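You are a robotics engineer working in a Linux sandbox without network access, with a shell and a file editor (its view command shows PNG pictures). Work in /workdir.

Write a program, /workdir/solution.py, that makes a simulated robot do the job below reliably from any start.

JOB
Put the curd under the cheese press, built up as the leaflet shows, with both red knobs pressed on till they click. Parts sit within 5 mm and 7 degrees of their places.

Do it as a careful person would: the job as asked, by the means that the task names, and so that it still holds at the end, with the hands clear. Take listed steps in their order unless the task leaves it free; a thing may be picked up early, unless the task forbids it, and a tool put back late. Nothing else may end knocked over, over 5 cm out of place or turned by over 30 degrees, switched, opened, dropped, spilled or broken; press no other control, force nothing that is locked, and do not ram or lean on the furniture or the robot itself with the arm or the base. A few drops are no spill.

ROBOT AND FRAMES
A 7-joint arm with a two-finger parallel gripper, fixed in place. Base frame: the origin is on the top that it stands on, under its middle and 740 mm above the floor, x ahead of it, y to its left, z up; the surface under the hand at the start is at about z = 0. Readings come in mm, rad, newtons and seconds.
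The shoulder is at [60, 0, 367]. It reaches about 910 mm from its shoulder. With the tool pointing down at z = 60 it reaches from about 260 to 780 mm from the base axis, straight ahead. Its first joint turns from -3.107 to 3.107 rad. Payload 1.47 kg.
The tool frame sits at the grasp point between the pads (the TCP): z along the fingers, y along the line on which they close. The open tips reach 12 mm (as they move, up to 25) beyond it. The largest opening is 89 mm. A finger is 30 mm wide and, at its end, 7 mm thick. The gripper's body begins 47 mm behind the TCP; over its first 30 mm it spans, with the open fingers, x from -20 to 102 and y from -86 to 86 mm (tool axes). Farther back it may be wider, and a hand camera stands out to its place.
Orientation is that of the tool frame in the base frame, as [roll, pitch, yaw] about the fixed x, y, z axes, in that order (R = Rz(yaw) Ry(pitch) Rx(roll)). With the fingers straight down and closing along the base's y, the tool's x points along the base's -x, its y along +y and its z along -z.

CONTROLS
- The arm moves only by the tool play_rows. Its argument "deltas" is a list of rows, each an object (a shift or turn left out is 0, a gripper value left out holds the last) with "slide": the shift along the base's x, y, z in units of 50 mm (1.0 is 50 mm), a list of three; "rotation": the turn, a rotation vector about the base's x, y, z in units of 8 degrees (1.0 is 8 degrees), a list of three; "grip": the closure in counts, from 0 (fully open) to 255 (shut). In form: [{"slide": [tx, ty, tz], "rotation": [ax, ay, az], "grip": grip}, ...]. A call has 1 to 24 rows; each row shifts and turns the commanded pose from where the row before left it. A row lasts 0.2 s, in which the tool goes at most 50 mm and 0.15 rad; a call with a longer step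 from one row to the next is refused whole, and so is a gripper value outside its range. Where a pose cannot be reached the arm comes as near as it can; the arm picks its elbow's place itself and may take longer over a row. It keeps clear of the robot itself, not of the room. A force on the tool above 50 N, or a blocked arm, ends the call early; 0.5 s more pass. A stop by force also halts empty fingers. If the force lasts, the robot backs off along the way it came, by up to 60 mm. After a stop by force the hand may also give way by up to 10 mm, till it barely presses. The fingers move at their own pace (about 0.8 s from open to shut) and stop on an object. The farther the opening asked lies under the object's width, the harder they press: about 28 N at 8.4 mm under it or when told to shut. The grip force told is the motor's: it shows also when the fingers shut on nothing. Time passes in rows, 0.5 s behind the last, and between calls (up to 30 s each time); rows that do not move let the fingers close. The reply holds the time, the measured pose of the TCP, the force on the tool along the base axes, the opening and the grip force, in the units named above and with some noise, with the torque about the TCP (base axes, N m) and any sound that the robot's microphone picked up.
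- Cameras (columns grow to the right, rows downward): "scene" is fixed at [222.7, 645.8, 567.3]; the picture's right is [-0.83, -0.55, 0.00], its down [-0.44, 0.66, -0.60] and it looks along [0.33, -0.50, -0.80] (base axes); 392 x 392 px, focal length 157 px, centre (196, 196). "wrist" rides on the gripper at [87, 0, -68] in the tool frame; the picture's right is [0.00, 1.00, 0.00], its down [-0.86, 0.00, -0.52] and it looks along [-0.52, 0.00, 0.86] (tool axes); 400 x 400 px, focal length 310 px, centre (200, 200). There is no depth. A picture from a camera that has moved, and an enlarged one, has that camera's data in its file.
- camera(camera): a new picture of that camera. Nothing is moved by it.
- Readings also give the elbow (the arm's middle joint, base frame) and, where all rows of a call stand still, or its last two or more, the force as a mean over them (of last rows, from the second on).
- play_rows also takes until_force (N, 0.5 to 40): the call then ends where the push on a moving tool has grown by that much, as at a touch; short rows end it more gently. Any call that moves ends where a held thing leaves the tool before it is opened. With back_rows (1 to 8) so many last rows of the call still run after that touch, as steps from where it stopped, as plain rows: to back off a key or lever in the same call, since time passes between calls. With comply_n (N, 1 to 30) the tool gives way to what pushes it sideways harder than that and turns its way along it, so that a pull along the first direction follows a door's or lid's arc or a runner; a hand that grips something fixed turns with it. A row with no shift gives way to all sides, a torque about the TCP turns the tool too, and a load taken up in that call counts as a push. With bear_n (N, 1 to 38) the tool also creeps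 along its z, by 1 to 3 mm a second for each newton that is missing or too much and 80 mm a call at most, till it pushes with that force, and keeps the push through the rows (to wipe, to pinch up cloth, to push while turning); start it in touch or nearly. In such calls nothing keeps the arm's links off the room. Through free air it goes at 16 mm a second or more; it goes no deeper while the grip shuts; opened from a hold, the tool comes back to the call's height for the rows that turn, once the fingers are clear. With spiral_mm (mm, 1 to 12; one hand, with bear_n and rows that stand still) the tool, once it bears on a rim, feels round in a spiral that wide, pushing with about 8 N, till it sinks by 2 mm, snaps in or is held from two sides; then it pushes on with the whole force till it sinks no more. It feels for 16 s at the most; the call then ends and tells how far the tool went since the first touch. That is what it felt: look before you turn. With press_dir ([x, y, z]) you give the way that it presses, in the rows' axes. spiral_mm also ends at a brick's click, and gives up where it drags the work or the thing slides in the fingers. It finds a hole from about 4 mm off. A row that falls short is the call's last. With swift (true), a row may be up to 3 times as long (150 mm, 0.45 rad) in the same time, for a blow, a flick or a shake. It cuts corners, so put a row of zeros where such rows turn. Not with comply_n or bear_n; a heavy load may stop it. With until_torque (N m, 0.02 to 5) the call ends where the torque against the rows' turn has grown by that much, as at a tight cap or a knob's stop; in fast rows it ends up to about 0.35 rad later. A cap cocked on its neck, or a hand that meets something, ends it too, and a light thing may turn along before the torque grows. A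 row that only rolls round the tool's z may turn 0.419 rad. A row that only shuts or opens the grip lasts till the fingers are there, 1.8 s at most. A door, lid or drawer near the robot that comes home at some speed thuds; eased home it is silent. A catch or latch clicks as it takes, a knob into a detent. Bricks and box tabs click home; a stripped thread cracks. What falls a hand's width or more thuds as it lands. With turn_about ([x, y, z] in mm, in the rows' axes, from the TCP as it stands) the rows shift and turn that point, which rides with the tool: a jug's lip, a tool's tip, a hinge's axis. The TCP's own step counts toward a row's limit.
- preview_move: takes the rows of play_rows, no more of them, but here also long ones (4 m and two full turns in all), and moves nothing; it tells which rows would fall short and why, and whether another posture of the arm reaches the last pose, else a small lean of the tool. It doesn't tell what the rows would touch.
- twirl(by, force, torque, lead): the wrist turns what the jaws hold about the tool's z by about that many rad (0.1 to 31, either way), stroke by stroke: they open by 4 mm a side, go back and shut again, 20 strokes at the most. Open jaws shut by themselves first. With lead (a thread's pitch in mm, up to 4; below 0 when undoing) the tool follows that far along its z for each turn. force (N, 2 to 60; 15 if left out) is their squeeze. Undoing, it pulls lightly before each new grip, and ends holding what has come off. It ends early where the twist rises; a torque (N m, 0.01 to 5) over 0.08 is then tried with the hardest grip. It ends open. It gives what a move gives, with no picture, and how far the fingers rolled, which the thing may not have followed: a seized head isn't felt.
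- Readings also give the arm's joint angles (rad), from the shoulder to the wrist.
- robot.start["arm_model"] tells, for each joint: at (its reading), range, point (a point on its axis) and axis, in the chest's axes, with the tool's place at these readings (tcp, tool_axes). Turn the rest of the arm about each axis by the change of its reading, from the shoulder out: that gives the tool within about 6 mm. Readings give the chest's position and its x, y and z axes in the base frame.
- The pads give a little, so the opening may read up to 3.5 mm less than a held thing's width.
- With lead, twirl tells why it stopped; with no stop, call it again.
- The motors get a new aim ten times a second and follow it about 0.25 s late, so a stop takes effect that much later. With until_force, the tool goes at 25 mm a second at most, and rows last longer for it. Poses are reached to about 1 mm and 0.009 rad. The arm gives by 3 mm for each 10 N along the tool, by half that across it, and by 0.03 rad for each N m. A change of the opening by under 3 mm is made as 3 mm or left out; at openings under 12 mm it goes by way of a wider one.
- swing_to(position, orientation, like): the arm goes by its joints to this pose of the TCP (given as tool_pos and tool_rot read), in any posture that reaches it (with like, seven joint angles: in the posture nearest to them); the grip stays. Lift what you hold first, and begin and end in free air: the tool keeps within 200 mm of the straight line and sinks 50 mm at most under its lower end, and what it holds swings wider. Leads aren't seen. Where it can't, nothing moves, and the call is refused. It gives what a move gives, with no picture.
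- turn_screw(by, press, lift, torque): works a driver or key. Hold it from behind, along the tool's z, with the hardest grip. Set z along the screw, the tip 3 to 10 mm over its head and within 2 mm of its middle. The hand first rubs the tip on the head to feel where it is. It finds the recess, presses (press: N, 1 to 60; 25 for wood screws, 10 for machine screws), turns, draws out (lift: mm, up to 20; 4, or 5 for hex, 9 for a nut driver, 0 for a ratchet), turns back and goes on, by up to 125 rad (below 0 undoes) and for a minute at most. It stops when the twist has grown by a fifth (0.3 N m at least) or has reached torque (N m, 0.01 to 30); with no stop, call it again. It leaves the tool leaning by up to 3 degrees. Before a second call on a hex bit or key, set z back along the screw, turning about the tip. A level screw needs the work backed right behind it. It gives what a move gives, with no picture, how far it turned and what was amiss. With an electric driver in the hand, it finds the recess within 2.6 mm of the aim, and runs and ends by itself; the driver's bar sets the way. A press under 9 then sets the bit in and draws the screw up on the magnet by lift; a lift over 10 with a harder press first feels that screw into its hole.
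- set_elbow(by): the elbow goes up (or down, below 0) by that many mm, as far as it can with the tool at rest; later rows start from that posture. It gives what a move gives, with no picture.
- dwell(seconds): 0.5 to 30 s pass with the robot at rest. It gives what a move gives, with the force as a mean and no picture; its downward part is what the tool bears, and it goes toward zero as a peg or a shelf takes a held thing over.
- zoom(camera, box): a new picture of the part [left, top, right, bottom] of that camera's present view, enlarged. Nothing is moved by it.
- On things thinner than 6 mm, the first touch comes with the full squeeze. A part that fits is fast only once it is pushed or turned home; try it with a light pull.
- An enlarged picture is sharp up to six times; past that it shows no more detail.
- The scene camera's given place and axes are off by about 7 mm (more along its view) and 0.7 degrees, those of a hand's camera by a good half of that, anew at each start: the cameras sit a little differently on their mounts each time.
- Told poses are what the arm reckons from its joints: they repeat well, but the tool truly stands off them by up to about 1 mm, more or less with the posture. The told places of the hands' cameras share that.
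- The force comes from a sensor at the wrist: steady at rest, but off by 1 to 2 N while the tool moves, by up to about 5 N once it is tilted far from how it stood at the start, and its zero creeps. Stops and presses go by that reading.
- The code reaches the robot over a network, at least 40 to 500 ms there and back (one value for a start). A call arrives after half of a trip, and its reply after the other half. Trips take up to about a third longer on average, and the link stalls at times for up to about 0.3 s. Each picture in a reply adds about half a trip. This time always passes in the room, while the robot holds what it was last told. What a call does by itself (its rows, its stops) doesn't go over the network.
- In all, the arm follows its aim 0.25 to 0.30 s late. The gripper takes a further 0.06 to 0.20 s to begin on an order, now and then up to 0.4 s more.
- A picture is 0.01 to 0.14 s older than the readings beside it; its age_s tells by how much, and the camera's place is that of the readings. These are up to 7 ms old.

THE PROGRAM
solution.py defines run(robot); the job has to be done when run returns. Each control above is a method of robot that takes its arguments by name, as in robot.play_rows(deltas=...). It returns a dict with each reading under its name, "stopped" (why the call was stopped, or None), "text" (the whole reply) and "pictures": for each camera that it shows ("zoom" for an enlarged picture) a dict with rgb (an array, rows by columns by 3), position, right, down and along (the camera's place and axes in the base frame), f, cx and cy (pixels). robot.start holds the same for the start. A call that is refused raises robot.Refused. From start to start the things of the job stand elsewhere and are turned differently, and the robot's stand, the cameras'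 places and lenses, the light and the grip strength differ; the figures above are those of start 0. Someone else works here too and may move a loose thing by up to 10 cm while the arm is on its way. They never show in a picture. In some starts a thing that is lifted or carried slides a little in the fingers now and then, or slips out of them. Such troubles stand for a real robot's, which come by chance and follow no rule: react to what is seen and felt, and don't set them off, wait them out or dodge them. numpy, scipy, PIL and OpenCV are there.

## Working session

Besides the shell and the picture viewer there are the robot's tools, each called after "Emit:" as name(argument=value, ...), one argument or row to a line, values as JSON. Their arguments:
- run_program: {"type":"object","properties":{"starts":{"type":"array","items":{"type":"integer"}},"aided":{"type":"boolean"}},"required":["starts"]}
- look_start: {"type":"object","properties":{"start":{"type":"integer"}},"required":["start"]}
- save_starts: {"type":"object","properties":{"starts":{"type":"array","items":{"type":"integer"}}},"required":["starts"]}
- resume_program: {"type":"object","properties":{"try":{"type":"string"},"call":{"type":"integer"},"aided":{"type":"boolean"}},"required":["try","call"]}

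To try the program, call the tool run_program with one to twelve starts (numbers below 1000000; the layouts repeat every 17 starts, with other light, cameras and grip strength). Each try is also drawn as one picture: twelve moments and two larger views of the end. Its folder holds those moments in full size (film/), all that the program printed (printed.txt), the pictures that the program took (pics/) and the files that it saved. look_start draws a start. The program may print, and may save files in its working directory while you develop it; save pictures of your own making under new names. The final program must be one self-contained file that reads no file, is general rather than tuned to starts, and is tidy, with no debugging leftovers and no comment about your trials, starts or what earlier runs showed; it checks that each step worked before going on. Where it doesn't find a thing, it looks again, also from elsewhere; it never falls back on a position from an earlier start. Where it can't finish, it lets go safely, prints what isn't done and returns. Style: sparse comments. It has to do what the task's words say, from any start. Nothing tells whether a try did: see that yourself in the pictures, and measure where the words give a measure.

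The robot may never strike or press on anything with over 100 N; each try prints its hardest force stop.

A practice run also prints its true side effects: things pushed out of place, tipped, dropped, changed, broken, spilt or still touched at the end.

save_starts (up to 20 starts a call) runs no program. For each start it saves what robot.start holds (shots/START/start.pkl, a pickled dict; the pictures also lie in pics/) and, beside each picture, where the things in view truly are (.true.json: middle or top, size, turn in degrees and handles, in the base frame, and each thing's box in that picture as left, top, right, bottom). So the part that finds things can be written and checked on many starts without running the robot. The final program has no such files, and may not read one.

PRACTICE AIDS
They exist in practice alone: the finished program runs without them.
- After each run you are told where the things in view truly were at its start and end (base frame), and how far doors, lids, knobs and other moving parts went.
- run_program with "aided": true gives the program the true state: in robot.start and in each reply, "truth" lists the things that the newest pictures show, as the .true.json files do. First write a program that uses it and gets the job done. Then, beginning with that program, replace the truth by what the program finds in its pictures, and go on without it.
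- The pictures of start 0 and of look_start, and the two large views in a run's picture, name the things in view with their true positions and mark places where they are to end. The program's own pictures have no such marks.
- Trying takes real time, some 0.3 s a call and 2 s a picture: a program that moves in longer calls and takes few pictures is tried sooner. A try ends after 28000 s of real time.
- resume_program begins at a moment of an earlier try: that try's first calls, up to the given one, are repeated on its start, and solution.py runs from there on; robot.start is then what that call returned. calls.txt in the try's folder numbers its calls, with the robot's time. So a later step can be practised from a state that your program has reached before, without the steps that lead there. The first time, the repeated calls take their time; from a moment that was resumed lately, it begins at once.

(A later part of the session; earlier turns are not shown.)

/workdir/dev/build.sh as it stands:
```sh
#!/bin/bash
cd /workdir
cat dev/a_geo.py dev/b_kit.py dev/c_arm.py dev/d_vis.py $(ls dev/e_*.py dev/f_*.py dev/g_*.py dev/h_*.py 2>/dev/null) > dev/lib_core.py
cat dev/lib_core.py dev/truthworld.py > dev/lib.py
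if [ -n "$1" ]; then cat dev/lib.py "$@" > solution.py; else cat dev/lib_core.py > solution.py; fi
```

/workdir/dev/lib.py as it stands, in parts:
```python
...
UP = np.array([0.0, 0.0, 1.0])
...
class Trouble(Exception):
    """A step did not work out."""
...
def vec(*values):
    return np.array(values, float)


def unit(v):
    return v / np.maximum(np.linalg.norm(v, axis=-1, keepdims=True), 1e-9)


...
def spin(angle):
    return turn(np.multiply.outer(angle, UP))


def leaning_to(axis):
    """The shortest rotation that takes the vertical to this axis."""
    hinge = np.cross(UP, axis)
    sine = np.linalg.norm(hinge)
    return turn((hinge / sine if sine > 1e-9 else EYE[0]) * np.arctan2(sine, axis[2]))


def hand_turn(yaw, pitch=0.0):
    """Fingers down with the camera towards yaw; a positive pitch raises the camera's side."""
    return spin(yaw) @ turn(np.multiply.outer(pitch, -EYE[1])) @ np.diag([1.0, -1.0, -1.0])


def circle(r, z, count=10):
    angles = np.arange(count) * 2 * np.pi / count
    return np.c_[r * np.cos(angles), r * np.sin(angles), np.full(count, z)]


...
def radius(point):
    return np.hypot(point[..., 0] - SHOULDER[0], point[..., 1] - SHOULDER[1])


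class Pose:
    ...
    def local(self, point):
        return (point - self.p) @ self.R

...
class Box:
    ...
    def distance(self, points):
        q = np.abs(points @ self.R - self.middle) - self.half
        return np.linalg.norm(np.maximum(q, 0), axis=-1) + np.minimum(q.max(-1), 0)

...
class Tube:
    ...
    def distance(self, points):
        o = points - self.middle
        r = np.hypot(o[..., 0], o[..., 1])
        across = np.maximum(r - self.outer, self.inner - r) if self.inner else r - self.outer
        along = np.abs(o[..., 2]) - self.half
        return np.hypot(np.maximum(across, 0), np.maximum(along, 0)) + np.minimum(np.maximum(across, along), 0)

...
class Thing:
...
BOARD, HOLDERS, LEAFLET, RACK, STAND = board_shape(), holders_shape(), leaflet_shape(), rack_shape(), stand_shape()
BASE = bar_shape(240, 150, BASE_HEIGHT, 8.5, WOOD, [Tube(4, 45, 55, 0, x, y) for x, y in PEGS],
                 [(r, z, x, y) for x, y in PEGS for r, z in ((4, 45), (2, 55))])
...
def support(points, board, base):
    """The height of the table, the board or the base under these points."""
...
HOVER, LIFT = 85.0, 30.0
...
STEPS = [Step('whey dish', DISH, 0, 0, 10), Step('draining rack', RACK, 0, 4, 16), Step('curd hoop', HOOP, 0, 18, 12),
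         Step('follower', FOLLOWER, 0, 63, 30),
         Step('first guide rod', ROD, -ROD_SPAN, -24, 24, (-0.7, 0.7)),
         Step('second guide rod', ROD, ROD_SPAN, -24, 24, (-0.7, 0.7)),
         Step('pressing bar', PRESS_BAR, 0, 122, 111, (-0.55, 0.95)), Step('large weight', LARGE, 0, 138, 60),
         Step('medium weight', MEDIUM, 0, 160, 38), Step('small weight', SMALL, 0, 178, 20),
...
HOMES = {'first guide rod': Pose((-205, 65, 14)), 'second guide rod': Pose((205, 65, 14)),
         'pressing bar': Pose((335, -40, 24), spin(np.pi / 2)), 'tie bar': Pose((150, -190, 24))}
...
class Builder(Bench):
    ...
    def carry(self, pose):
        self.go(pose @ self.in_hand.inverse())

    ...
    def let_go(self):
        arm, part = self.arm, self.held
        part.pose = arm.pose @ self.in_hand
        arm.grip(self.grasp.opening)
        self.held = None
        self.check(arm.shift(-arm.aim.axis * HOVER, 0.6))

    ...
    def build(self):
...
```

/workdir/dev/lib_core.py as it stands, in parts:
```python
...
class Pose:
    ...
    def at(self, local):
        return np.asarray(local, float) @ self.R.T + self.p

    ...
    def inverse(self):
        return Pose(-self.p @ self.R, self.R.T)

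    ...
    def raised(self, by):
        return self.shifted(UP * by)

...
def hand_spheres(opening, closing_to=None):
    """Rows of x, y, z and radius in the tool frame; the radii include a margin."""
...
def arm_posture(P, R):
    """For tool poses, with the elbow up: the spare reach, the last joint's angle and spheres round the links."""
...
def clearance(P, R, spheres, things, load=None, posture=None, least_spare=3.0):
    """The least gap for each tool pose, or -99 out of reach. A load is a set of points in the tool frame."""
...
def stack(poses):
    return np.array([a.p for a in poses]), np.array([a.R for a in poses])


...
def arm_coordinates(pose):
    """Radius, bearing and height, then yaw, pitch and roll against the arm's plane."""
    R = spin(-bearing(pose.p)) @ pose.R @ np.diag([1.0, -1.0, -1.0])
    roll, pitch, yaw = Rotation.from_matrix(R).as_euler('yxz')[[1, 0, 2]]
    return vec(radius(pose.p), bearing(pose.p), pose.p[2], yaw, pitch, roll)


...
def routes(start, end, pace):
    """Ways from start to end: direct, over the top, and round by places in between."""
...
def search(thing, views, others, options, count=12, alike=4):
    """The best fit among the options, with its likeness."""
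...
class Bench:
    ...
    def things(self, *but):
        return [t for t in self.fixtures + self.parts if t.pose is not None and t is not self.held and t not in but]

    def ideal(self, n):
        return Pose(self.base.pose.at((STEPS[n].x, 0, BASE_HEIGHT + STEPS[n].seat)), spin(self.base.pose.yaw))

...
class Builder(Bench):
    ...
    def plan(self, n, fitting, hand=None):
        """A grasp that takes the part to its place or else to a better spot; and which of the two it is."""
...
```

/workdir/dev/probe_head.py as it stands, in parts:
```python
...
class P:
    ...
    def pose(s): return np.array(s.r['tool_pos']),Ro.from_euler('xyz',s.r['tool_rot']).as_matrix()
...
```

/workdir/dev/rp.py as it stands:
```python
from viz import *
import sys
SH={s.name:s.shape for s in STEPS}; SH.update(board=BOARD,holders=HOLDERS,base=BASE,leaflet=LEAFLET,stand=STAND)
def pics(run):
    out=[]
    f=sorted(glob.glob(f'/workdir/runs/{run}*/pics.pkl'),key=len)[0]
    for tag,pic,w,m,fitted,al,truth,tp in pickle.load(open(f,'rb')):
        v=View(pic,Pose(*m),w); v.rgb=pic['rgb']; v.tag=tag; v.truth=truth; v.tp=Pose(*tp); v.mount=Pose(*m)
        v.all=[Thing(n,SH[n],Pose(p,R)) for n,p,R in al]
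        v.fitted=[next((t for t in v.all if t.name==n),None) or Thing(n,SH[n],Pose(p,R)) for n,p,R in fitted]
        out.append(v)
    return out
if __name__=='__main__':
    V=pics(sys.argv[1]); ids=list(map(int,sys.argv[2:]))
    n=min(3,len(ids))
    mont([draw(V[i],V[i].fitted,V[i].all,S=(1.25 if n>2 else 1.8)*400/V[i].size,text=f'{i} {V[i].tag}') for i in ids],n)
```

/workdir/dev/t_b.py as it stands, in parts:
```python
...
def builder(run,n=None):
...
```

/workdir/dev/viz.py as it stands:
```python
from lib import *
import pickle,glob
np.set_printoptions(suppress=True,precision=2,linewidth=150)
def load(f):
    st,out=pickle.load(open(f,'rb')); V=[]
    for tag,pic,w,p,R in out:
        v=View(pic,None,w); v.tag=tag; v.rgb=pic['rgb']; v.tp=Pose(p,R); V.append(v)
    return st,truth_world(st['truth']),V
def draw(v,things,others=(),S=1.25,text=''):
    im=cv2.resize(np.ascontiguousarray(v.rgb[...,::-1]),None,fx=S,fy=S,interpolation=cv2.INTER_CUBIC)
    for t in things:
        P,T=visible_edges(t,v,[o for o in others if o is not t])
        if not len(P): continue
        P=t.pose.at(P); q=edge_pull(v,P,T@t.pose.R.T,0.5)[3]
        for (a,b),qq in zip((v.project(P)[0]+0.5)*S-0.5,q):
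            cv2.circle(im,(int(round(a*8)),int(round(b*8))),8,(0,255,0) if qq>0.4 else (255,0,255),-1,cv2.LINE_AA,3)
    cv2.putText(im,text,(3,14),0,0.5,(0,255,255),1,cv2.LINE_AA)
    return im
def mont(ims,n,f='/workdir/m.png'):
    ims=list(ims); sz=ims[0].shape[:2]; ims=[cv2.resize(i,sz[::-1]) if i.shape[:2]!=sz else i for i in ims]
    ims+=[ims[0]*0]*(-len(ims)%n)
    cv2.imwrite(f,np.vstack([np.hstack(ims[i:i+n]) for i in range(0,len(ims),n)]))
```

```bash
cd /workdir/dev && cat > t_route.py <<'E'
from t_b import *
np.set_printoptions(suppress=True,precision=2,linewidth=170)
b=builder('027_start84',593); n=12; part=b.parts[n]
print(b.base.pose.p,np.degrees(b.base.pose.yaw),part.pose.p, b.ideal(n).p)
g,d=b.plan(n,True); print(g.cost,d,np.degrees(g.hold.pitch))
start=g.tool.raised(30); end=(g.goal@g.hold.tool).raised(36.5)
print(arm_coordinates(start),arm_coordinates(end))
b.held=part
load=(g.hold.tool.inverse()).at(part.shape.skin); sp=hand_spheres(g.hold.width)
print(arm_posture(*stack([start,end]))[:2], clearance(*stack([start,end]),sp,b.things(),load))
for i,r in enumerate(routes(start,end,0.75)):
    if i>24: break
    P,R=stack(r); s=arm_posture(P,R)[0]; c=clearance(P,R,sp,b.things(),load,least_spare=-999)
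    k=s.argmin(); j=c.argmin()
    print(i,len(r),'spare',s.min().round(1),k,arm_coordinates(r[k]),'gap',c.min().round(1),j,arm_coordinates(r[j]))
E
PYTHONPATH=. python t_route.py; grep -n "PICK\|picked\|TROUBLE" ../runs/027_start84/log.txt | head -40
```

```text
2:  78.3 PICK whey dish #36
5:  97.2   picked #47 direct=True cost 15 pitch -22 aside 3 width 4.4 force [ 0.3 -0.2 -1.4]
12: 123.3 PICK draining rack #64
15: 136.7   picked #73 direct=True cost 11 pitch 0 aside 0 width 4.8 force [ 0.4 -0.7 -0.7]
22: 154.6 PICK curd hoop #87
29: 193.9   picked #114 direct=True cost 4 pitch -7 aside 1 width 6.3 force [ 0.  -0.4 -3.1]
36: 210.6 PICK follower #128
39: 225.1   picked #136 direct=True cost 5 pitch -7 aside 0 width 35.9 force [ 0.  -0.4 -0.6]
46: 240.8 PICK first guide rod #149
49: 267.5   picked #160 direct=True cost 5 pitch -22 aside 0 width 15.5 force [ 0.1 -0.4 -1.3]
56: 283.5 PICK second guide rod #176
59: 308.4   picked #187 direct=True cost 3 pitch -7 aside 0 width 16.0 force [ 0.  -0.7 -1.4]
66: 323.3 PICK pressing bar #202
69: 346.3   picked #212 direct=True cost 4 pitch 0 aside 0 width 10.1 force [-0.6 -0.4 -1.4]
76: 373.8 PICK large weight #232
79: 400.1   picked #246 direct=True cost 8 pitch 0 aside 0 width 56.1 force [-0.1 -0.2 -3.7]
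86: 422.0 PICK medium weight #262
89: 437.6   picked #271 direct=True cost 9 pitch 0 aside 0 width 46.8 force [-0.5 -0.3 -1.9]
96: 454.1 PICK small weight #283
99: 472.8   picked #297 direct=True cost 10 pitch -7 aside 0 width 37.6 force [ 0.1 -0.5 -1.2]
106: 491.0 PICK tie bar #311
109: 503.4   picked #320 direct=True cost 6 pitch 0 aside 0 width 27.9 force [-0.4 -0.5 -0.2]
116: 522.5 PICK first knob #335
120: 545.7   picked #351 direct=True cost 10 pitch -7 aside 0 width 26.0 force [-0.2 -1.   0.1]
131: 584.5 PICK second knob #385
135: 640.1   picked #417 direct=True cost 18 pitch -15 aside 0 width 25.2 force [-0.7 -0.8  0.2]
136: 640.1   TROUBLE #417 no free way for the arm ['carry', 'go', 'route_to', 'find_route']
140: 651.0 PICK second knob #424
144: 702.1   picked #453 direct=True cost 19 pitch -15 aside 0 width 26.0 force [-0.9 -0.5  0.6]
145: 702.1   TROUBLE #453 no free way for the arm ['carry', 'go', 'route_to', 'find_route']
149: 713.3 PICK second knob #460
153: 748.8   picked #479 direct=True cost 21 pitch 15 aside 0 width 26.0 force [-0.8 -0.5  0.7]
154: 748.8   TROUBLE #479 no free way for the arm ['carry', 'go', 'route_to', 'find_route']
158: 760.5 PICK second knob #486
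162: 797.6   picked #505 direct=True cost 22 pitch -15 aside 0 width 26.0 force [-0.9 -0.7  0.5]
163: 797.6   TROUBLE #505 no free way for the arm ['carry', 'go', 'route_to', 'find_route']
167: 808.4 PICK second knob #512
171: 844.5   picked #533 direct=True cost 24 pitch 15 aside 0 width 26.0 force [-1.1 -0.6  0.3]
172: 844.5   TROUBLE #533 no free way for the arm ['carry', 'go', 'route_to', 'find_route']
176: 855.6 PICK second knob #540Traceback (most recent call last):
  File "/workdir/dev/t_route.py", line 1, in <module>
    from t_b import *
  File "/workdir/dev/t_b.py", line 1, in <module>
    from rp import *
  File "/workdir/dev/rp.py", line 1, in <module>
    from viz import *
  File "/workdir/dev/viz.py", line 1, in <module>
    from lib import *
  File "/workdir/dev/lib.py", line 4, in <module>
    import cv2
ModuleNotFoundError: No module named 'cv2'
```

```bash
cd /workdir/dev && echo "$PYTHONPATH"; python t_route.py
```

```text
[440.04  13.92  13.34] 46.535064066003585 [301.76 -80.72  13.6 ] [505.46  83.12 279.76]
15.204451137191498 True -15.000000000000002
[257.96  -0.34  75.33  -1.03   0.25  -0.  ] [458.63   0.18 347.93  -0.26   0.26   0.  ]
(array([ 8.22, 86.64]), array([0.47, 0.22])) [ 8.92 26.62]
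0 17 spare 9.1 0 [261.38  -0.33  79.97  -1.01   0.25  -0.  ] gap -26.1 3 [296.87  -0.24 128.18  -0.88   0.25  -0.  ]
1 19 spare 8.2 0 [257.96  -0.34  75.33  -1.03   0.25  -0.  ] gap -26.1 4 [296.87  -0.24 128.18  -0.88   0.25  -0.  ]
2 22 spare 8.2 0 [257.96  -0.34  75.33  -1.03   0.25  -0.  ] gap -23.7 4 [296.87  -0.24 136.34  -0.88   0.25  -0.  ]
3 25 spare 8.2 0 [257.96  -0.34  75.33  -1.03   0.25  -0.  ] gap -23.0 4 [294.39  -0.25 139.71  -0.89   0.25  -0.  ]
4 27 spare 8.2 0 [257.96  -0.34  75.33  -1.03   0.25  -0.  ] gap -21.8 4 [292.21  -0.25 144.39  -0.9    0.25  -0.  ]
5 31 spare 8.2 0 [257.96  -0.34  75.33  -1.03   0.25  -0.  ] gap -22.4 5 [299.28  -0.23 171.    -0.87   0.25  -0.  ]
6 31 spare 8.2 0 [257.96  -0.34  75.33  -1.03   0.25  -0.  ] gap -22.4 5 [299.28  -0.23 173.91  -0.87   0.25  -0.  ]
7 36 spare 8.2 0 [257.96  -0.34  75.33  -1.03   0.25  -0.  ] gap -5.8 3 [281.24  -0.34 127.32  -1.03   0.22  -0.  ]
8 41 spare 8.2 0 [257.96  -0.34  75.33  -1.03   0.25  -0.  ] gap -4.9 4 [287.69  -0.34 151.98  -1.03   0.22  -0.  ]
9 44 spare 8.2 1 [260.37  -0.34  82.31  -1.03   0.25  -0.  ] gap -4.6 4 [285.35  -0.34 154.92  -1.03   0.22  -0.  ]
10 46 spare 8.1 1 [260.19  -0.34  82.71  -1.03   0.25  -0.  ] gap -2.8 3 [274.44  -0.34 129.98  -1.03   0.23  -0.  ]
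11 50 spare 8.1 1 [259.91  -0.34  82.73  -1.03   0.25  -0.  ] gap -1.9 3 [272.34  -0.34 130.08  -1.03   0.23  -0.  ]
12 52 spare 8.0 2 [263.82  -0.34 100.53  -1.03   0.24  -0.  ] gap -1.1 3 [270.72  -0.34 130.17  -1.03   0.24  -0.  ]
13 36 spare 8.2 0 [257.96  -0.34  75.33  -1.03   0.25  -0.  ] gap -5.8 3 [281.24  -0.34 127.32  -1.03   0.22  -0.  ]
14 41 spare 8.2 0 [257.96  -0.34  75.33  -1.03   0.25  -0.  ] gap -4.9 4 [287.69  -0.34 151.98  -1.03   0.22  -0.  ]
15 44 spare 8.2 1 [260.37  -0.34  82.31  -1.03   0.25  -0.  ] gap -4.6 4 [285.35  -0.34 154.92  -1.03   0.22  -0.  ]
16 46 spare 8.1 1 [260.19  -0.34  82.71  -1.03   0.25  -0.  ] gap -2.8 3 [274.44  -0.34 129.98  -1.03   0.23  -0.  ]
17 50 spare 8.1 1 [259.91  -0.34  82.73  -1.03   0.25  -0.  ] gap -1.9 3 [272.34  -0.34 130.08  -1.03   0.23  -0.  ]
18 52 spare 8.0 2 [263.82  -0.34 100.53  -1.03   0.24  -0.  ] gap -1.1 3 [270.72  -0.34 130.17  -1.03   0.24  -0.  ]
19 36 spare 8.2 0 [257.96  -0.34  75.33  -1.03   0.25  -0.  ] gap -34.2 23 [390.04   0.15 156.78  -0.3    0.1   -0.  ]
20 41 spare 8.2 1 [260.37  -0.34  82.69  -1.03   0.25  -0.  ] gap -3.4 3 [275.74  -0.34 129.78  -1.03   0.23  -0.  ]
21 38 spare 8.2 0 [257.96  -0.34  75.33  -1.03   0.25  -0.  ] gap -36.3 22 [454.08   0.15 151.12  -0.3    0.1   -0.  ]
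22 35 spare 8.2 0 [257.96  -0.34  75.33  -1.03   0.25  -0.  ] gap -15.3 25 [457.29   0.17 222.02  -0.27   0.1   -0.  ]
23 36 spare 8.2 0 [257.96  -0.34  75.33  -1.03   0.25  -0.  ] gap -5.8 3 [281.24  -0.34 122.62  -1.03   0.22  -0.  ]
24 38 spare 8.2 0 [257.96  -0.34  75.33  -1.03   0.25  -0.  ] gap -4.0 3 [277.26  -0.34 129.09  -1.03   0.23  -0.  ]
```

```bash
cd /workdir/dev && cut -c1-260 ../runs/028_start83/log.txt | tail -60
```

```text
 692.8   confirm True pic1 like 0.81 err[-0.8 -0.1 -0.8] tilt 90.1/90
 700.1   j 15 [-1.26, 0.75, -0.17, 1.8, -0.66, 0.94, -0.78] p [30.0, -524.0, 81.0] ac [1.5, 0.66, 0.0] elb [124.0, -229.0, 547.0] [100.0, -233.0, 548.0] aside 33 sp [58.] tw [-0.73]  []
 701.0   j 16 [-1.26, 0.74, -0.16, 1.81, -0.66, 0.94, -0.78] p [32.0, -524.0, 81.0] ac [1.5, 0.66, 0.0] elb [124.0, -228.0, 547.0] [100.0, -233.0, 548.0] aside 33 sp [58.] tw [-0.72]  []
 701.9   j 17 [-1.26, 0.74, -0.16, 1.8, -0.66, 0.94, -0.78] p [32.0, -524.0, 81.0] ac [1.5, 0.66, 0.0] elb [124.0, -228.0, 547.0] [100.0, -233.0, 548.0] aside 33 sp [58.] tw [-0.73]  []
 701.9   steer 2 [-0.5 -0.1  0.2] rot [-0.2 -0.3  0.3]
 704.8   j 18 [-1.29, 0.82, -0.19, 1.81, -0.69, 0.84, -0.76] p [4.0, -521.0, 45.0] ac [1.55, 0.66, 0.0] elb [119.0, -242.0, 529.0] [88.0, -247.0, 531.0] aside 42 sp [53.] tw [-0.69]  []
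 706.0   j 19 [-1.29, 0.82, -0.19, 1.81, -0.69, 0.84, -0.76] p [4.0, -521.0, 45.0] ac [1.55, 0.66, 0.0] elb [119.0, -242.0, 529.0] [88.0, -247.0, 531.0] aside 42 sp [53.] tw [-0.69]  []
 707.7   j 20 [-1.28, 0.74, -0.19, 1.84, -0.68, 0.88, -0.8] p [5.0, -521.0, 76.0] ac [1.55, 0.66, 0.0] elb [117.0, -230.0, 548.0] [88.0, -234.0, 549.0] aside 39 sp [55.] tw [-0.73]  []
 707.7   picked #20 direct=False cost 19 pitch 53 aside 0 width 25.7 force [ 0.4  0.1 -1.1]
 709.7   j 21 [-1.39, 0.77, -0.12, 1.71, -0.35, 0.98, -0.71] p [30.0, -523.0, 76.0] ac [1.1, 0.47, 0.01] elb [98.0, -238.0, 542.0] [80.0, -240.0, 542.0] aside 24 sp [62.] tw [-0.66]  []
 711.6   j 22 [-1.45, 0.71, -0.09, 1.78, -0.07, 0.86, -0.45] p [64.0, -523.0, 74.0] ac [0.54, 0.24, 0.01] elb [84.0, -229.0, 555.0] [71.0, -230.0, 556.0] aside 17 sp [56.] tw [-0.4]  []
 713.5   j 23 [-1.42, 0.6, -0.09, 2.01, 0.11, 0.53, -0.07] p [97.0, -522.0, 74.0] ac [-0.02, 0.0, 0.01] elb [88.0, -207.0, 579.0] [74.0, -209.0, 579.0] aside 15 sp [39.] tw [0.0]  []
 715.3   j 24 [-1.04, 0.59, -0.33, 2.19, 0.18, 0.21, 0.53] p [130.0, -518.0, 74.0] ac [-0.58, -0.23, 0.0] elb [148.0, -185.0, 583.0] [87.0, -197.0, 588.0] aside 54 sp [23.] tw [0.97]  []
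 716.3   j 25 [-1.05, 0.59, -0.33, 2.19, 0.18, 0.21, 0.53] p [131.0, -518.0, 74.0] ac [-0.58, -0.23, 0.01] elb [147.0, -185.0, 583.0] [87.0, -197.0, 588.0] aside 54 sp [23.] tw [0.96]  ['out of reach, approached as far as the arm can: row 1']
 718.2   j 26 [-0.44, 0.83, -0.79, 2.15, 0.28, 0.3, 1.24] p [156.0, -514.0, 75.0] ac [-1.14, -0.47, 0.01] elb [262.0, -137.0, 537.0] [118.0, -198.0, 582.0] aside 156 sp [27.] tw [2.09]  []
 720.1   j 27 [-0.25, 1.06, -0.92, 1.93, 0.31, 0.68, 1.65] p [192.0, -503.0, 72.0] ac [-1.54, -0.62, -0.0] elb [312.0, -107.0, 483.0] [162.0, -206.0, 556.0] aside 207 sp [50.] tw [2.38]  []
 720.1   UNTANGLE [-0.2  1.1 -0.9  1.9  0.3  0.7  1.6] [ 192.3 -503.1   71.8]
 722.0   j 28 [-0.14, 0.59, -1.06, 2.23, 0.13, 0.49, 1.25] p [189.0, -490.0, 175.0] ac [-1.14, -0.46, -0.0] elb [237.0, -71.0, 596.0] [111.0, -127.0, 631.0] aside 145 sp [39.] tw [1.85]  []
 723.3   j 29 [-0.47, 0.39, -0.74, 2.22, -0.36, 0.52, 1.6] p [189.0, -491.0, 175.0] ac [-1.13, -0.46, 0.0] elb [176.0, -99.0, 623.0] [111.0, -127.0, 631.0] aside 77 sp [38.] tw [1.86]  ['out of reach, approached as far as the arm can: row 1']
 724.5   j 30 [-0.68, 0.34, -0.52, 2.21, -0.52, 0.56, 1.72] p [189.0, -491.0, 175.0] ac [-1.13, -0.46, 0.0] elb [153.0, -109.0, 628.0] [111.0, -127.0, 631.0] aside 50 sp [39.] tw [1.86]  ['out of reach, approached as far as the arm can: row 1']
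 725.5   j 31 [-0.68, 0.34, -0.53, 2.21, -0.52, 0.56, 1.72] p [189.0, -491.0, 175.0] ac [-1.14, -0.46, 0.0] elb [153.0, -109.0, 628.0] [111.0, -128.0, 631.0] aside 50 sp [39.] tw [1.86]  ['out of reach, approached as far as the arm can: row 1']
 727.5   j 32 [-0.78, -0.04, -0.48, 2.21, -0.25, 0.78, 0.87] p [185.0, -475.0, 302.0] ac [-0.64, -0.25, 0.01] elb [69.0, -43.0, 661.0] [73.0, -41.0, 661.0] aside 5 sp [51.] tw [0.84]  []
 729.3   j 33 [-0.75, -0.08, -0.54, 1.83, -0.04, 1.31, 0.19] p [182.0, -459.0, 429.0] ac [-0.15, -0.06, 0.01] elb [58.0, -35.0, 663.0] [69.0, -32.0, 663.0] aside 12 sp [78.] tw [0.16]  []
 730.6   j 34 [-0.76, -0.02, -0.56, 1.65, -0.0, 1.51, 0.01] p [179.0, -455.0, 468.0] ac [-0.0, 0.0, 0.01] elb [70.0, -47.0, 661.0] [72.0, -47.0, 661.0] aside 3 sp [86.] tw [0.0]  []
 732.0   j 35 [-0.75, -0.02, -0.55, 1.66, -0.01, 1.5, 0.01] p [180.0, -454.0, 468.0] ac [0.0, -0.0, -0.0] elb [69.0, -46.0, 661.0] [72.0, -45.0, 661.0] aside 4 sp [86.] tw [-0.0]  []
 732.0   untangled [-0.8 -0.  -0.6  1.7 -0.   1.5  0. ]
 733.9   j 36 [-0.76, -0.11, -0.51, 2.08, -0.15, 1.01, 0.53] p [182.0, -467.0, 366.0] ac [-0.42, -0.17, 0.01] elb [52.0, -28.0, 663.0] [67.0, -23.0, 664.0] aside 16 sp [63.] tw [0.48]  []
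 735.8   j 37 [-0.75, 0.12, -0.48, 2.26, -0.46, 0.62, 1.38] p [185.0, -484.0, 239.0] ac [-0.93, -0.38, 0.01] elb [102.0, -73.0, 653.0] [88.0, -78.0, 653.0] aside 16 sp [42.] tw [1.42]  []
 737.7   j 38 [-0.63, 0.62, -0.54, 2.04, -0.47, 0.65, 2.06] p [188.0, -500.0, 113.0] ac [-1.44, -0.59, 0.01] elb [212.0, -144.0, 578.0] [145.0, -180.0, 589.0] aside 89 sp [46.] tw [2.29]  []
 738.8   j 39 [-0.78, 0.58, -0.38, 2.03, -0.61, 0.7, 2.15] p [188.0, -500.0, 113.0] ac [-1.44, -0.58, 0.01] elb [190.0, -156.0, 585.0] [145.0, -179.0, 589.0] aside 61 sp [46.] tw [2.28]  ['out of reach, approached as far as the arm can: row 1']
 739.8   j 40 [-0.78, 0.58, -0.38, 2.03, -0.61, 0.7, 2.15] p [188.0, -500.0, 113.0] ac [-1.44, -0.59, 0.01] elb [190.0, -156.0, 584.0] [145.0, -180.0, 589.0] aside 61 sp [46.] tw [2.29]  ['out of reach, approached as far as the arm can: row 1']
 741.1   j 41 [-0.77, 0.77, -0.38, 1.87, -0.52, 0.8, 2.26] p [189.0, -505.0, 74.0] ac [-1.6, -0.65, 0.01] elb [218.0, -179.0, 545.0] [165.0, -209.0, 551.0] aside 76 sp [46.] tw [2.42]  []
 742.2   j 42 [-0.96, 0.73, -0.17, 1.86, -0.7, 0.87, 2.37] p [189.0, -505.0, 74.0] ac [-1.6, -0.65, 0.01] elb [188.0, -197.0, 551.0] [165.0, -209.0, 551.0] aside 33 sp [46.] tw [2.42]  ['out of reach, approached as far as the arm can: row 1']
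 743.2   j 43 [-0.96, 0.73, -0.17, 1.86, -0.7, 0.87, 2.37] p [189.0, -505.0, 74.0] ac [-1.6, -0.65, 0.0] elb [188.0, -197.0, 550.0] [166.0, -209.0, 551.0] aside 33 sp [46.] tw [2.42]  ['out of reach, approached as far as the arm can: row 1']
 743.2   held True pic2 like 0.81 err[-1.1 -0.  -1.4] tilt 14.6/15 d [-0.4  0.5  1. ] [0.3 0.5 0.3] guides
 744.3   j 45 [-0.96, 0.74, -0.16, 1.85, -0.69, 0.87, 2.36] p [190.0, -506.0, 71.0] ac [-1.6, -0.64, 0.0] elb [188.0, -199.0, 548.0] [166.0, -210.0, 549.0] aside 33 sp [47.] tw [2.41]  []
 744.3    # 46 play_rows stopped in row 14: touch  F [0.3, -0.4, -0.7] w 25.7
 747.6   j 46 [-0.98, 0.81, -0.15, 1.82, -0.71, 0.84, 2.4] p [189.0, -506.0, 44.0] ac [-1.6, -0.64, 0.0] elb [192.0, -210.0, 533.0] [170.0, -221.0, 533.0] aside 33 sp [43.] tw [2.45]  []
 748.9   j 47 [-0.98, 0.81, -0.15, 1.82, -0.71, 0.84, 2.4] p [189.0, -506.0, 44.0] ac [-1.6, -0.64, 0.0] elb [191.0, -210.0, 533.0] [170.0, -221.0, 533.0] aside 33 sp [43.] tw [2.45]  []
 750.9   j 48 [-0.9, 0.68, -0.12, 1.8, -0.63, 1.01, 2.35] p [239.0, -494.0, 112.0] ac [-1.69, -0.64, 0.0] elb [194.0, -180.0, 562.0] [180.0, -189.0, 563.0] aside 22 sp [49.] tw [2.39]  []
 750.9   set aside at [-172.5 -172.4   17.3] 15
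 750.9 Traceback (most recent call last):
  File "solution.py", line 1921, in run
    try: b.build(); print('done',b.done,CUR.get('tr'))
         ~~~~~~~^^
  File "solution.py", line 1805, in build
    self.fit_part(self.done)
    ~~~~~~~~~~~~~^^^^^^^^^^^
  File "solution.py", line 1747, in fit_part
    self.set_aside(self.grasp.goal)
    ~~~~~~~~~~~~~~^^^^^^^^^^^^^^^^^
  File "solution.py", line 1879, in g
    if after: after(self,r,*a,**k)
              ~~~~~^^^^^^^^^^^^^^^
  File "solution.py", line 1950, in <lambda>
    wrapm(Builder,'set_aside',lambda *a:1/0)
                                        ~^~
ZeroDivisionError: division by zero

 750.9 off 2 1 2 4 11/t5 11/t5 13 13 13 13 20/t4
```

```bash
cd /workdir/dev && grep -c UNTANGLE ../runs/02[3-7]*/log.txt | grep -v ":0"; grep -h -B1 -A1 UNTANGLE ../runs/02[4-7]*/log.txt | cut -c1-200 | head -60; head -5 ../runs/027_start83/calls.txt
```

```text
../runs/026_start70/log.txt:1
../runs/027_start83/log.txt:1
 342.7   confirm True pic27 like 0.69 err[ 1.1 -1.6 -0.2] tilt 89.6/90
 344.4   UNTANGLE [ 3.  -0.7 -2.7  2.   0.7  1.  -2.2] [413.7 278.6  87. ]
 355.2   untangled [ 0.8 -0.  -0.1  1.7 -0.   1.5  0. ]
--
 709.1   picked #439 direct=False cost 19 pitch 53 aside 0 width 25.7 force [-0.2  0.3 -1.4]
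 721.5   UNTANGLE [-0.2  1.1 -0.9  1.9  0.3  0.7  1.7] [ 194.9 -502.6   72.7]
 732.6   untangled [-0.8 -0.  -0.5  1.6 -0.   1.5  0. ]
1 1.0 s play_rows
2 4.7 s play_rows
3 7.5 s play_rows
4 7.6 s camera
5 9.6 s play_rows
```

```bash
cd /workdir/dev && cat t_plan2.py truthworld.py truth.py; nproc; ls ../shots | tr '\n' ' '; head -1 ../runs/027_start84/log.txt; head -1 ../runs/023_start67/log.txt;  head -1 ../runs/*_start50/log.txt
```

```text
from t_why import *
import time
for s in map(int,sys.argv[1:]):
    W,board,base,parts,goals=setup(s); o=f'{s}'; t0=time.time()
    fixed=[t for t in W if t not in parts]; moved=set()
    def world(k,j): return fixed+[p.moved_to(g) if n<k else p for n,(p,g) in enumerate(zip(parts,goals)) if n!=j]
    def stage(j,k):
        global o
        p=parts[j]; t1=time.time()
        g=better_place(p,Picks(p,world(k,j)),free_spots(p.shape,board,world(k,j)+world(j,j)),j in moved)
        if not g: o+=f' |@{k} p{j} none {time.time()-t1:.0f}s'; return False
        moved.add(j)
        o+=f' |@{k} p{j} t{np.degrees(p.pose.tilt):.0f}>{np.degrees(g.goal.tilt):.0f} c{g.cost:.0f} w{g.hold.width:.0f} a{g.hold.aside:.0f} hand{np.degrees(np.arcsin(g.tool.R[2,0])):.0f}>{np.degrees(np.arcsin((g.goal@g.hold.tool).R[2,0])):.0f} at{np.round(board.pose.local(g.goal.p)[:2])} {time.time()-t1:.0f}s'
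        t=g.goal.tilt; m=g.goal.at(p.shape.middle)*[1,1,0]
        if t<1: p.pose=Pose(m+[0,0,14],spin(g.goal.yaw))
        elif t>2.5: p.pose=Pose(m+[0,0,14+p.shape.height],hand_turn(0))
        else: R=leaning_to(unit(g.goal.axis*[1,1,0])); p.pose=Pose(m+[0,0,14+p.shape.width]-R@p.shape.middle,R)
        return True
    for k,st in enumerate(STEPS):
        if k in(4,5,6,7):
            for j in range(k+1,13):
                late=Picks(parts[j],world(j,j)).ease()
                if late>11 and j not in moved:
                    c=[Picks(parts[j],world(n,j)).ease() for n in range(k,min(8,j))]
                    if c[0]+5<late and c[0]<min(c)+1: o+=f' [{np.round(c)} {late:.0f}]'; stage(j,k)
        for n in range(5):
            p=parts[k]; g=Picks(p,world(k,k)).towards(lookalikes(p.shape,goals[k]),st.guided+25,st.pitches)
            if g:
                if g.cost>13: o+=f' |p{k} direct c{g.cost:.0f} p{np.degrees(g.hold.pitch):.0f} a{g.hold.aside:.0f}'
                break
            if not stage(k,k): o+=f' FAIL{k}'; break
        parts[k].pose=goals[k]
    print(o,f'{time.time()-t0:.0f}s',flush=True)
SHAPES={'cheese press base':BASE,'guide rod':ROD,'whey dish':DISH,'draining rack':RACK,'curd hoop':HOOP,'press follower':FOLLOWER,'pressing bar':PRESS_BAR,'large iron weight':LARGE,'medium iron weight':MEDIUM,'small iron weight':SMALL,'top tie bar':TIE_BAR,'rod end knob':KNOB}
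def truth_world(L):
    out=[]
    base=[t for t in L if t['name']=='cheese press base'][0]; rods=[t for t in L if t['name']=='guide rod']
    yaw=np.radians(base['yaw'])
    if len(rods)==2:
        d=np.array(rods[1]['centre'])-rods[0]['centre']; yaw=np.arctan2(d[1],d[0])
    F=Pose(base['centre'][:2]+[0],spin(yaw)); out.append(Thing('board',BOARD,F))
    for t in L:
        if t['name'] in SHAPES:
            sh=SHAPES[t['name']]; R=spin(np.radians(t['yaw'])); c=np.array(t['centre'])
            if t['tilt']:
                l=F.local(c); o=np.array([max(abs(l[0])-390,0)*np.sign(l[0]),max(l[1]-100,0)+min(l[1]+220,0),0])
                o=F.R@unit(o+[0,1e-6,0]); a=np.radians(t['tilt']); R=leaning_to(o*np.sin(a)+UP*np.cos(a))@R
            out.append(Thing(t['name'],sh,Pose(c-R@sh.middle,R)))
        elif 'leaflet' in t['name']:
            R=spin(np.radians(t['yaw'])); out.append(Thing('leaflet',LEAFLET,Pose(np.array(t['centre'])*[1,1,0]-R@[0,96,0],R)))
    return out+[Thing('holders',HOLDERS,F)]
import json,pickle,numpy as np
def things(s):
    T={}
    for cam in ('scene','wrist'):
        for t in json.load(open(f'/workdir/shots/{s}/pics/000_{cam}.true.json'))['things']:
            L=T.setdefault(t['name'],[])
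            if all(t['centre']!=u['centre'] for u in L): L.append(t)
    return T
def start(s): return pickle.load(open(f'/workdir/shots/{s}/start.pkl','rb'))
if __name__=='__main__':
  names=['whey dish','draining rack','curd hoop','press follower','pressing bar','large iron weight','medium iron weight','small iron weight','top tie bar','rod end knob','cheese press leaflet']
  print(names)
  for s in range(17):
    T=things(s); b=T['cheese press base'][0]; r=T['guide rod']
    d=np.array(r[1]['centre'])-r[0]['centre']; a=np.arctan2(d[1],d[0]); 
    R=np.array([[np.cos(a),np.sin(a)],[-np.sin(a),np.cos(a)]])
    o=f'{s:2d} robot{np.round(R@(np.array([60,0])-b["centre"][:2])).astype(int)} '
    for n in names:
        for t in T.get(n,[]):
            l=R@(np.array(t['centre'][:2])-b['centre'][:2])
            o+=f"|{n.split()[0][:3] if 'iron' in n else n.split()[-1][:4]} {l[0]:.0f},{l[1]:.0f} r{np.hypot(t['centre'][0]-60,t['centre'][1]):.0f}"+(f" t{t['tilt']}" if t['tilt'] else '')+(f" y{t['yaw']-np.degrees(a):.0f}" if 'leaf' in n else '')
    print(o)
2
0 1 10 11 12 13 14 15 16 17 18 19 2 20 21 22 23 24 25 26 27 28 29 3 30 31 32 33 4 5 6 7 8 9   78.3 survey mount [0.4 0.2 0.3] [] [('first knob', [253.0, 33.0, 24.0], 0), ('second knob', [-160.0, 37.0, 23.0], 0)]
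 105.1 survey mount [ 1.2 -3.   1.3] [] [('first knob', [253.0, 33.0, 25.0], 0), ('second knob', [-159.0, 37.0, 25.0], 0)]
==> ../runs/020_start50/log.txt <==
  84.1 survey mount [ 0.4 -1.7  6.6] [] [('first knob', [253.0, 33.0, 27.0], 0), ('second knob', [-160.0, 37.0, 26.0], 0)]

==> ../runs/021_start50/log.txt <==
 635.6 PICK second knob #0
```

```bash
cd /workdir/dev && cat t_why.py; python - <<'E'
from truth import *
for s in range(17):
    a,b=things(s)['cheese press base'][0],things(s+17)['cheese press base'][0]
    print(s,np.round(np.array(a['centre'])),np.round(np.array(a['centre'])-b['centre']),a['yaw']-b['yaw'])
E
python truth.py
```

```text
from viz import *
import sys
Ls=pickle.load(open('layouts.pkl','rb'))
def setup(s):
    W=truth_world(Ls[s]); board=W[0]; base=[t for t in W if t.shape is BASE][0]; W.append(Thing('stand',STAND,Pose())); parts=[]
    for st in STEPS:
        parts.append(min([t for t in W if t.shape is st.shape and t not in parts],key=lambda t:base.pose.local(t.middle)[0]))
    if s==8: k=parts[11]; R=leaning_to([t for t in W if t.shape is LEAFLET][0].pose.R@unit(vec(.57,-.82,0))); k.pose=Pose(k.middle-R@KNOB.middle,R)
    return W,board,base,parts,[Pose(base.pose.at([st.x,0,45+st.seat]),W[0].pose.R) for st in STEPS]
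if __name__=='__main__':
  for s,j in ((3,12),(4,12),(6,12),(7,7),(8,11),(12,12),(14,12),(15,11),(15,12)):
    W,board,base,parts,goals=setup(s); p=parts[j]; L=[t for t in W if t.shape is LEAFLET][0]
    print(s,j,'B',board.pose.local(p.middle),'axis',p.pose.axis@board.pose.R,'leaf',L.pose.local(p.middle),'robot',board.pose.local(SHOULDER)[:2],'r',round(radius(p.middle)))
    for k in (4,6,7):
        for q,g in zip(parts[:k],goals): q.pose=g
        O=[t for t in W if t is not p]; C=[(h,a@h.tool) for h in HOLDS[p.shape] for a in lookalikes(p.shape,p.pose)]; C=[c for c in C if c[1].R[2,2]<-0.2]
        sp=hand_spheres(opening_for(C[0][0].width,3),C[0][0].width); P,R=stack([c[1] for c in C])
        g=clearance(P,R,sp,O); g2=clearance(P-85*R[:,:,2],R,sp,O); g3=clearance(P+30*UP,R,sp,O); n=np.minimum(np.minimum(g,g2),g3).argmax(); T=C[n][1]
        pts=np.vstack([T.at(sp[:,:3]),arm_posture(P[n:n+1],R[n:n+1])[2][0]]); rad=np.r_[sp[:,3],arm_posture(P[n:n+1],R[n:n+1])[3]]
        d=sorted([((t.distance(pts)-rad).min().round(1),t.name[:12],int((t.distance(pts)-rad).argmin())) for t in O])[:3]
        print('   k',k,'gaps',g[n].round(1),g2[n].round(1),g3[n].round(1),'tilt',round(np.degrees(np.arccos(-R[n,2,2]))),'cam',round(np.degrees(np.arcsin(R[n,2,0]))),[(float(a),b,c) for a,b,c in d])
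0 [378. 384.  42.] [-1.  0.  0.] 0.0
1 [407. 355.  42.] [0. 0. 0.] 0.0
2 [ 506. -105.   42.] [0. 0. 0.] 0.0
3 [335. 300.  42.] [0. 0. 0.] 0.0
4 [382. 345.  42.] [0. 0. 0.] 0.0
5 [402. 379.  42.] [0. 0. 0.] 0.0
6 [447. 342.  42.] [0. 0. 0.] 0.0
7 [ 365. -338.   42.] [0. 0. 0.] 0.0
8 [448. 365.  42.] [0. 0. 0.] 0.0
9 [349. 292.  42.] [0. 0. 0.] 0.0
10 [ 350. -369.   42.] [0. 0. 0.] 0.0
11 [522. 101.  42.] [0. 0. 0.] 0.0
12 [300. 372.  42.] [0. 0. 0.] 0.0
13 [335. 400.  42.] [0. 0. 0.] 0.0
14 [389. 350.  42.] [0. 0. 0.] 0.0
15 [ 350. -335.   42.] [0. 0. 0.] 0.0
16 [440.  14.  42.] [0. 0. 0.] 0.0
['whey dish', 'draining rack', 'curd hoop', 'press follower', 'pressing bar', 'large iron weight', 'medium iron weight', 'small iron weight', 'top tie bar', 'rod end knob', 'cheese press leaflet']
 0 robot[-386  315] |dish -311,106 r223 t14|rack -315,-198 r518|hoop -291,-33 r361|foll -91,-146 r547|bar 335,-41 r805|lar 245,-112 r762|med 160,-113 r694|sma 260,79 r689|bar 150,-190 r737|knob 156,51 r603|knob 44,-137 r624|leaf 9,246 r402 y-1
 1 robot[-355  347] |dish -339,66 r281|rack -364,-124 r471|hoop -195,-80 r456|foll -146,-214 r599|bar 335,-40 r791|lar 245,-112 r755|med 160,-112 r690|sma -66,-217 r634|bar 150,-190 r737|knob 272,94 r676|knob 281,38 r707|leaf -1,260 r365 y-2
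 2 robot[386 246] |dish -355,52 r766|rack -348,-117 r819|hoop -178,-138 r683|foll -38,-172 r596|bar 335,-40 r291|lar 214,-106 r392|med 234,-17 r304|sma -157,34 r583|bar 150,-190 r496|knob 139,-234 r541 t38|leaf -16,264 r403 y-11
 3 robot[-300  275] |dish -313,56 r219|rack -357,-161 r440|hoop -195,-80 r370|foll -235,-195 r474|bar 335,-40 r709|lar 259,-31 r637|med -98,-120 r444|sma 170,-48 r570|bar 150,-190 r647|knob 270,116 r592 t90|knob 75,-115 r541|leaf 78,213 r383 y5
 4 robot[-347  320] |dish -325,50 r271|rack -336,-182 r502|hoop -182,-153 r501|foll -60,-155 r555|bar 335,-40 r771|lar 245,-113 r733|med 160,-112 r666|sma -65,-236 r624 t25|bar 150,-190 r712|knob 39,-129 r592|knob 290,112 r670|leaf 17,232 r374 y-4
 5 robot[-381  340] |dish -320,-20 r365|rack -336,-203 r545|hoop -196,-80 r459|foll -93,-198 r611|bar 334,-40 r810|lar 245,-112 r771|med 160,-112 r705|sma 97,-135 r673|bar 150,-190 r750|knob 150,4 r628|knob 20,-123 r612|leaf 51,271 r437 y14
 6 robot[-333  394] |dish -328,109 r285 t13|rack -194,-205 r615|hoop -183,-46 r465|foll -342,-188 r582|bar 334,-40 r797|lar 245,-112 r769|med 178,-74 r694|sma 25,-133 r637|bar 150,-190 r759|knob 217,-15 r686|knob 246,126 r639 t134|leaf 129,238 r488 y-2
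 7 robot[-292  350] |dish -331,119 r234 t11|rack -336,-61 r413|hoop -194,-79 r440|foll -98,-180 r564|bar 336,-40 r739|lar 408,-92 r827 t19|med 161,-112 r647|sma 76,-112 r590|bar 151,-190 r698|knob 190,16 r586|knob 226,-53 r656
 8 robot[-368  385] |dish -353,-21 r406|rack -374,-184 r569|hoop -195,-80 r497|foll -242,-199 r598|bar 334,-41 r821|lar 169,-100 r723|med 211,-13 r703|sma -71,-114 r580|bar 149,-190 r774|knob 242,167 r648 t90|knob 277,56 r724|leaf 18,266 r404 y-8
 9 robot[-296  285] |dish -377,73 r226|rack -358,-126 r416|hoop -210,-137 r430|foll -89,-192 r520|bar 335,-39 r709|lar 245,-111 r670|med 160,-112 r604|sma 47,-143 r549|bar 150,-190 r651|knob 177,8 r548|knob 389,-37 r757
10 robot[359 302] |dish -377,10 r791|rack -224,-210 r776|hoop -209,-39 r663|foll -28,-185 r622|bar 336,-40 r343|lar 245,-112 r430|med 108,-125 r496|sma 313,-196 r501|bar 151,-190 r535|knob 414,-107 r413 t90|knob 264,-51 r366|leaf -10,286 r369 y4
11 robot[253 400] |dish -356,113 r673 t13|rack -333,-56 r742|hoop -187,-24 r610|foll -191,-143 r701|bar 334,-40 r447|lar 245,-112 r512|med 173,-130 r536|sma 248,-39 r438|bar 150,-190 r599|knob 428,-100 r530 t180|knob 160,-58 r467|leaf -53,210 r360 y3
12 robot[-366  249] |dish -380,13 r236|rack -333,-182 r432|hoop -168,-202 r493|foll -31,-196 r557|bar 335,-40 r758|lar 259,-104 r718|med 160,-112 r638|sma 223,24 r630|bar 150,-190 r678|knob 313,-195 r811|knob 406,7 r809|leaf 72,265 r439 y6
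13 robot[-400  275] |dish -363,23 r255|rack -399,-159 r434 t15|hoop -195,-80 r410|foll -202,-200 r515|bar 335,-40 r800|lar 206,-14 r671|med 160,-112 r681|sma -59,-239 r617|bar 150,-190 r720|knob 69,-125 r616|knob 243,141 r657 t180|leaf 45,252 r446 y1
14 robot[-353  326] |dish -327,107 r220 t14|rack -372,-157 r483|hoop -195,-81 r436|foll -194,-234 r582 t20|bar 334,-41 r779|lar 218,-123 r726|med -70,-125 r532|sma 25,-120 r584|bar 150,-191 r721|knob 404,-16 r831 t38|knob 150,-52 r628|leaf 17,254 r377 y-6
15 robot[-290  335] |dish -339,59 r280|rack -353,-195 r534|hoop -45,-138 r533|foll -201,-210 r552|bar 335,-40 r729|lar 214,-119 r678|med 160,18 r550|sma 251,107 r587 t42|bar 150,-190 r685|knob 434,-23 r808 t180|knob 412,31 r765 t90|leaf 99,251 r398 y-3
16 robot[-271  266] |dish -289,76 r191|rack -337,-78 r350|hoop -188,-59 r336|foll -136,-177 r464|bar 336,-40 r680|lar 259,-110 r650|med -39,-174 r498|bar 150,-189 r621|knob -160,38 r255
```

```bash
cd /workdir/dev && cat rp.py | head -20; python - <<'E'
import glob,pickle,re
out={}
for f in sorted(glob.glob('/workdir/runs/*/states.pkl')):
    S=pickle.load(open(f,'rb'))
    if not S: continue
    s=S[min(S)]
    if s['done']==0 and len(s['things'])>=18:
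        n=int(re.search(r'start(\d+)',f)[1]); out.setdefault(n%17,[]).append((f.split('/')[3],s))
print({k:[a for a,_ in v] for k,v in sorted(out.items())})
pickle.dump(out,open('surveys.pkl','wb'))
E
```

```text
from viz import *
import sys
SH={s.name:s.shape for s in STEPS}; SH.update(board=BOARD,holders=HOLDERS,base=BASE,leaflet=LEAFLET,stand=STAND)
def pics(run):
    out=[]
    f=sorted(glob.glob(f'/workdir/runs/{run}*/pics.pkl'),key=len)[0]
    for tag,pic,w,m,fitted,al,truth,tp in pickle.load(open(f,'rb')):
        v=View(pic,Pose(*m),w); v.rgb=pic['rgb']; v.tag=tag; v.truth=truth; v.tp=Pose(*tp); v.mount=Pose(*m)
        v.all=[Thing(n,SH[n],Pose(p,R)) for n,p,R in al]
        v.fitted=[next((t for t in v.all if t.name==n),None) or Thing(n,SH[n],Pose(p,R)) for n,p,R in fitted]
        out.append(v)
    return out
if __name__=='__main__':
    V=pics(sys.argv[1]); ids=list(map(int,sys.argv[2:]))
    n=min(3,len(ids))
    mont([draw(V[i],V[i].fitted,V[i].all,S=(1.25 if n>2 else 1.8)*400/V[i].size,text=f'{i} {V[i].tag}') for i in ids],n)
{0: ['020_start34', '023_start51'], 1: ['020_start35', '027_start69', '027_start86'], 2: ['015_start2', '017_start2'], 3: ['015_start3', '027_start71'], 4: ['015_start4', '020_start38'], 5: ['020_start39', '023_start56', '027_start90'], 6: ['017_start6', '019_start23'], 7: ['015_start7', '017_start7', '027_start92'], 8: ['017_start8'], 9: ['020_start43', '023_start60', '027_start77', '027_start94'], 10: ['015_start10', '020_start44', '023_start61'], 11: ['017_start11', '027_start79'], 12: ['015_start12', '020_start46', '027_start80'], 13: ['019_start13'], 14: ['019_start14', '027_start82'], 15: ['017_start15', '019_start32', '027_start83'], 16: ['020_start50', '023_start67', '027_start84']}
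```

```bash
cd /workdir/dev && cat > t_fake.py <<'E'
import os; os.environ['OMP_NUM_THREADS']='1'; os.environ['OPENBLAS_NUM_THREADS']='1'
from rp import *
import lib,time
np.set_printoptions(suppress=True,precision=2,linewidth=170)
SV=pickle.load(open('surveys.pkl','rb'))
class FArm(Arm):
    def __init__(s): s.pose=s.aim=Pose((500,0,400),hand_turn(0)); s.opening=s.width=88; s.clicks=0; s.force=np.zeros(3)
    def follow(s,poses,**k): s.pose=s.aim=poses[-1]
    def grip(s,o): s.opening=o; s.width=o or s.b.grasp.hold.width
    def tangled(s): return False
    def travel(s,r): return s.follow(r)
class FB(Builder):
    def __init__(b,s):
        b.mount=Pose(*s['mount']); b.held=None; b.shunned=[]; b.arm=FArm(); b.arm.b=b; b.droop=0; b.grasp=None; b.dropped=None
        b.board,b.holders,b.base,b.leaflet=(Thing(*a) for a in (('board', BOARD), ('holders', HOLDERS), ('base', BASE), ('leaflet', LEAFLET)))
        b.fixtures=[Thing('stand', STAND, Pose()), b.board, b.holders, b.base, b.leaflet]; b.parts=[Thing(s.name,s.shape) for s in STEPS]
        D={t.name:t for t in b.fixtures+b.parts}
        for a,p,R in s['things']: D[a].pose=Pose(p,R)
        b.done=0; b.moved=set(); b.last={}; b.notes=[]; b.rng=None; b.pushed=set()
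    def survey(b): pass
    def plan(b,n,*a):
        b.last[b.parts[n]]=b.parts[n].pose
        return super().plan(n,*a)
    def confirm(b,p,*a):
        if b.rng and p not in b.pushed and p.name not in HOMES:
            b.pushed.add(p)
            for _ in range(200*(b.rng.random()<0.6)):
                a=b.rng.uniform(0,6.3); q=(p.middle+spin(a)@vec(b.rng.uniform(40,100),0,0))*[1,1,0]
                z=support(q+circle(p.shape.width,0),b.board,b.base)
                if z.min()!=z.max() or z.max()>20: continue
                g=Pose(q+UP*z[0],spin(p.pose.yaw))
                if all(t.distance(g.at(p.shape.skin)).min()>12 for t in b.things(p,b.board)) and b.board.pose.local(q)[1]>-225 and 200<radius(q)<780: p.pose=g; break
        return True
    def seek(b,p): p.pose=b.last[p]
    def measure_held(b,*a): return True
    def set_aside(b,goal):
        p=b.held; b.carry(goal.raised(LIFT)); b.arm.follow([goal@b.in_hand.inverse()]); b.let_go()
        t=goal.tilt; m=goal.at(p.shape.middle)*[1,1,0]
        if goal is b.grasp.start: return
        b.notes.append(f's{b.parts.index(p)}')
        if t<1: p.pose=Pose(m+[0,0,14],spin(goal.yaw))
        elif t>2.5: p.pose=Pose(m+[0,0,14+p.shape.height],hand_turn(0))
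        else: R=leaning_to(unit(goal.axis*[1,1,0])); p.pose=Pose(m+[0,0,14+p.shape.width]-R@p.shape.middle,R)
    def insert(b,n):
        b.carry(b.grasp.goal.raised(STEPS[n].guided+25)); b.arm.follow([b.grasp.goal@b.in_hand.inverse()])
    def check_place(b,n): return 0
    def press(b,n,c):
        super().press(n,c); b.arm.clicks+=1
DATA=[]
_fr=lib.find_route
def fr(start,end,spheres,things,load=None,pace=1.0):
    import traceback
    if traceback.extract_stack()[-3].name!='face': DATA.append((CURB.tag,CURB.done,(start.p,start.R),(end.p,end.R),spheres,[(t.name,t.pose.p,t.pose.R) for t in things],load,pace))
    return _fr(start,end,spheres,things,load,pace)
lib.find_route=fr
def tinit(s,*a):
    import traceback
    Exception.__init__(s,*a)
    if traceback.extract_stack()[-4].name!='face': CURB.notes.append(f'{CURB.done}:{a[0][:14]}')
Trouble.__init__=tinit
if __name__=='__main__':
    seed=int(sys.argv[1])
    for l in map(int,sys.argv[2:]):
        name,s=SV[l][-1-seed%len(SV[l])]; CURB=b=FB(s); b.tag=(l,seed); t0=time.time()
        if seed: b.rng=np.random.default_rng(seed*100+l)
        try: b.build(); r='ok'
        except Trouble as e: p=b.parts[min(b.done,12)]; r=f'FAIL {b.board.pose.local(b.last[p].p)} r{radius(b.last[p].p):.0f}'
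        print(l,seed,r,*b.notes,f'{time.time()-t0:.0f}s',flush=True)
    pickle.dump(DATA,open(f'/tmp/routes_{seed}_{sys.argv[2]}.pkl','wb'))
E
./build.sh dev/z_dev.py; (python t_fake.py 0 $(seq 0 16) > /tmp/f0.txt 2>&1 &  python t_fake.py 1 $(seq 0 16) > /tmp/f1.txt 2>&1; wait); cat /tmp/f0.txt /tmp/f1.txt
```

```text
Still running in the background as job /tmp/bash_jobs.1000/7cce0cadd71f (pid 3075).
```

```bash
cat /tmp/f0.txt /tmp/f1.txt
```

```text
0 0 ok 56s
1 0 ok 39s
2 0 ok 26s
3 0 ok s12 s12 46s
4 0 ok 31s
5 0 ok s7 s12 34s
6 0 ok s7 s12 s12 41s
7 0 ok s7 46s
8 0 ok s12 31s
9 0 ok 22s
10 0 ok s12 29s
11 0 ok s12 s12 42s
12 0 ok s11 s12 60s
13 0 ok s12 s12 35s
14 0 ok s11 s12 41s
0 1 ok s11 50s
1 1 ok 47s
2 1 ok 31s
3 1 ok 38s
4 1 ok 31s
5 1 ok s7 s11 38s
6 1 ok s7 53s
7 1 ok s12 51s
8 1 ok s12 33s
9 1 ok 24s
10 1 ok 26s
11 1 ok 30s
12 1 ok s11 s12 67s
13 1 ok 25s
```

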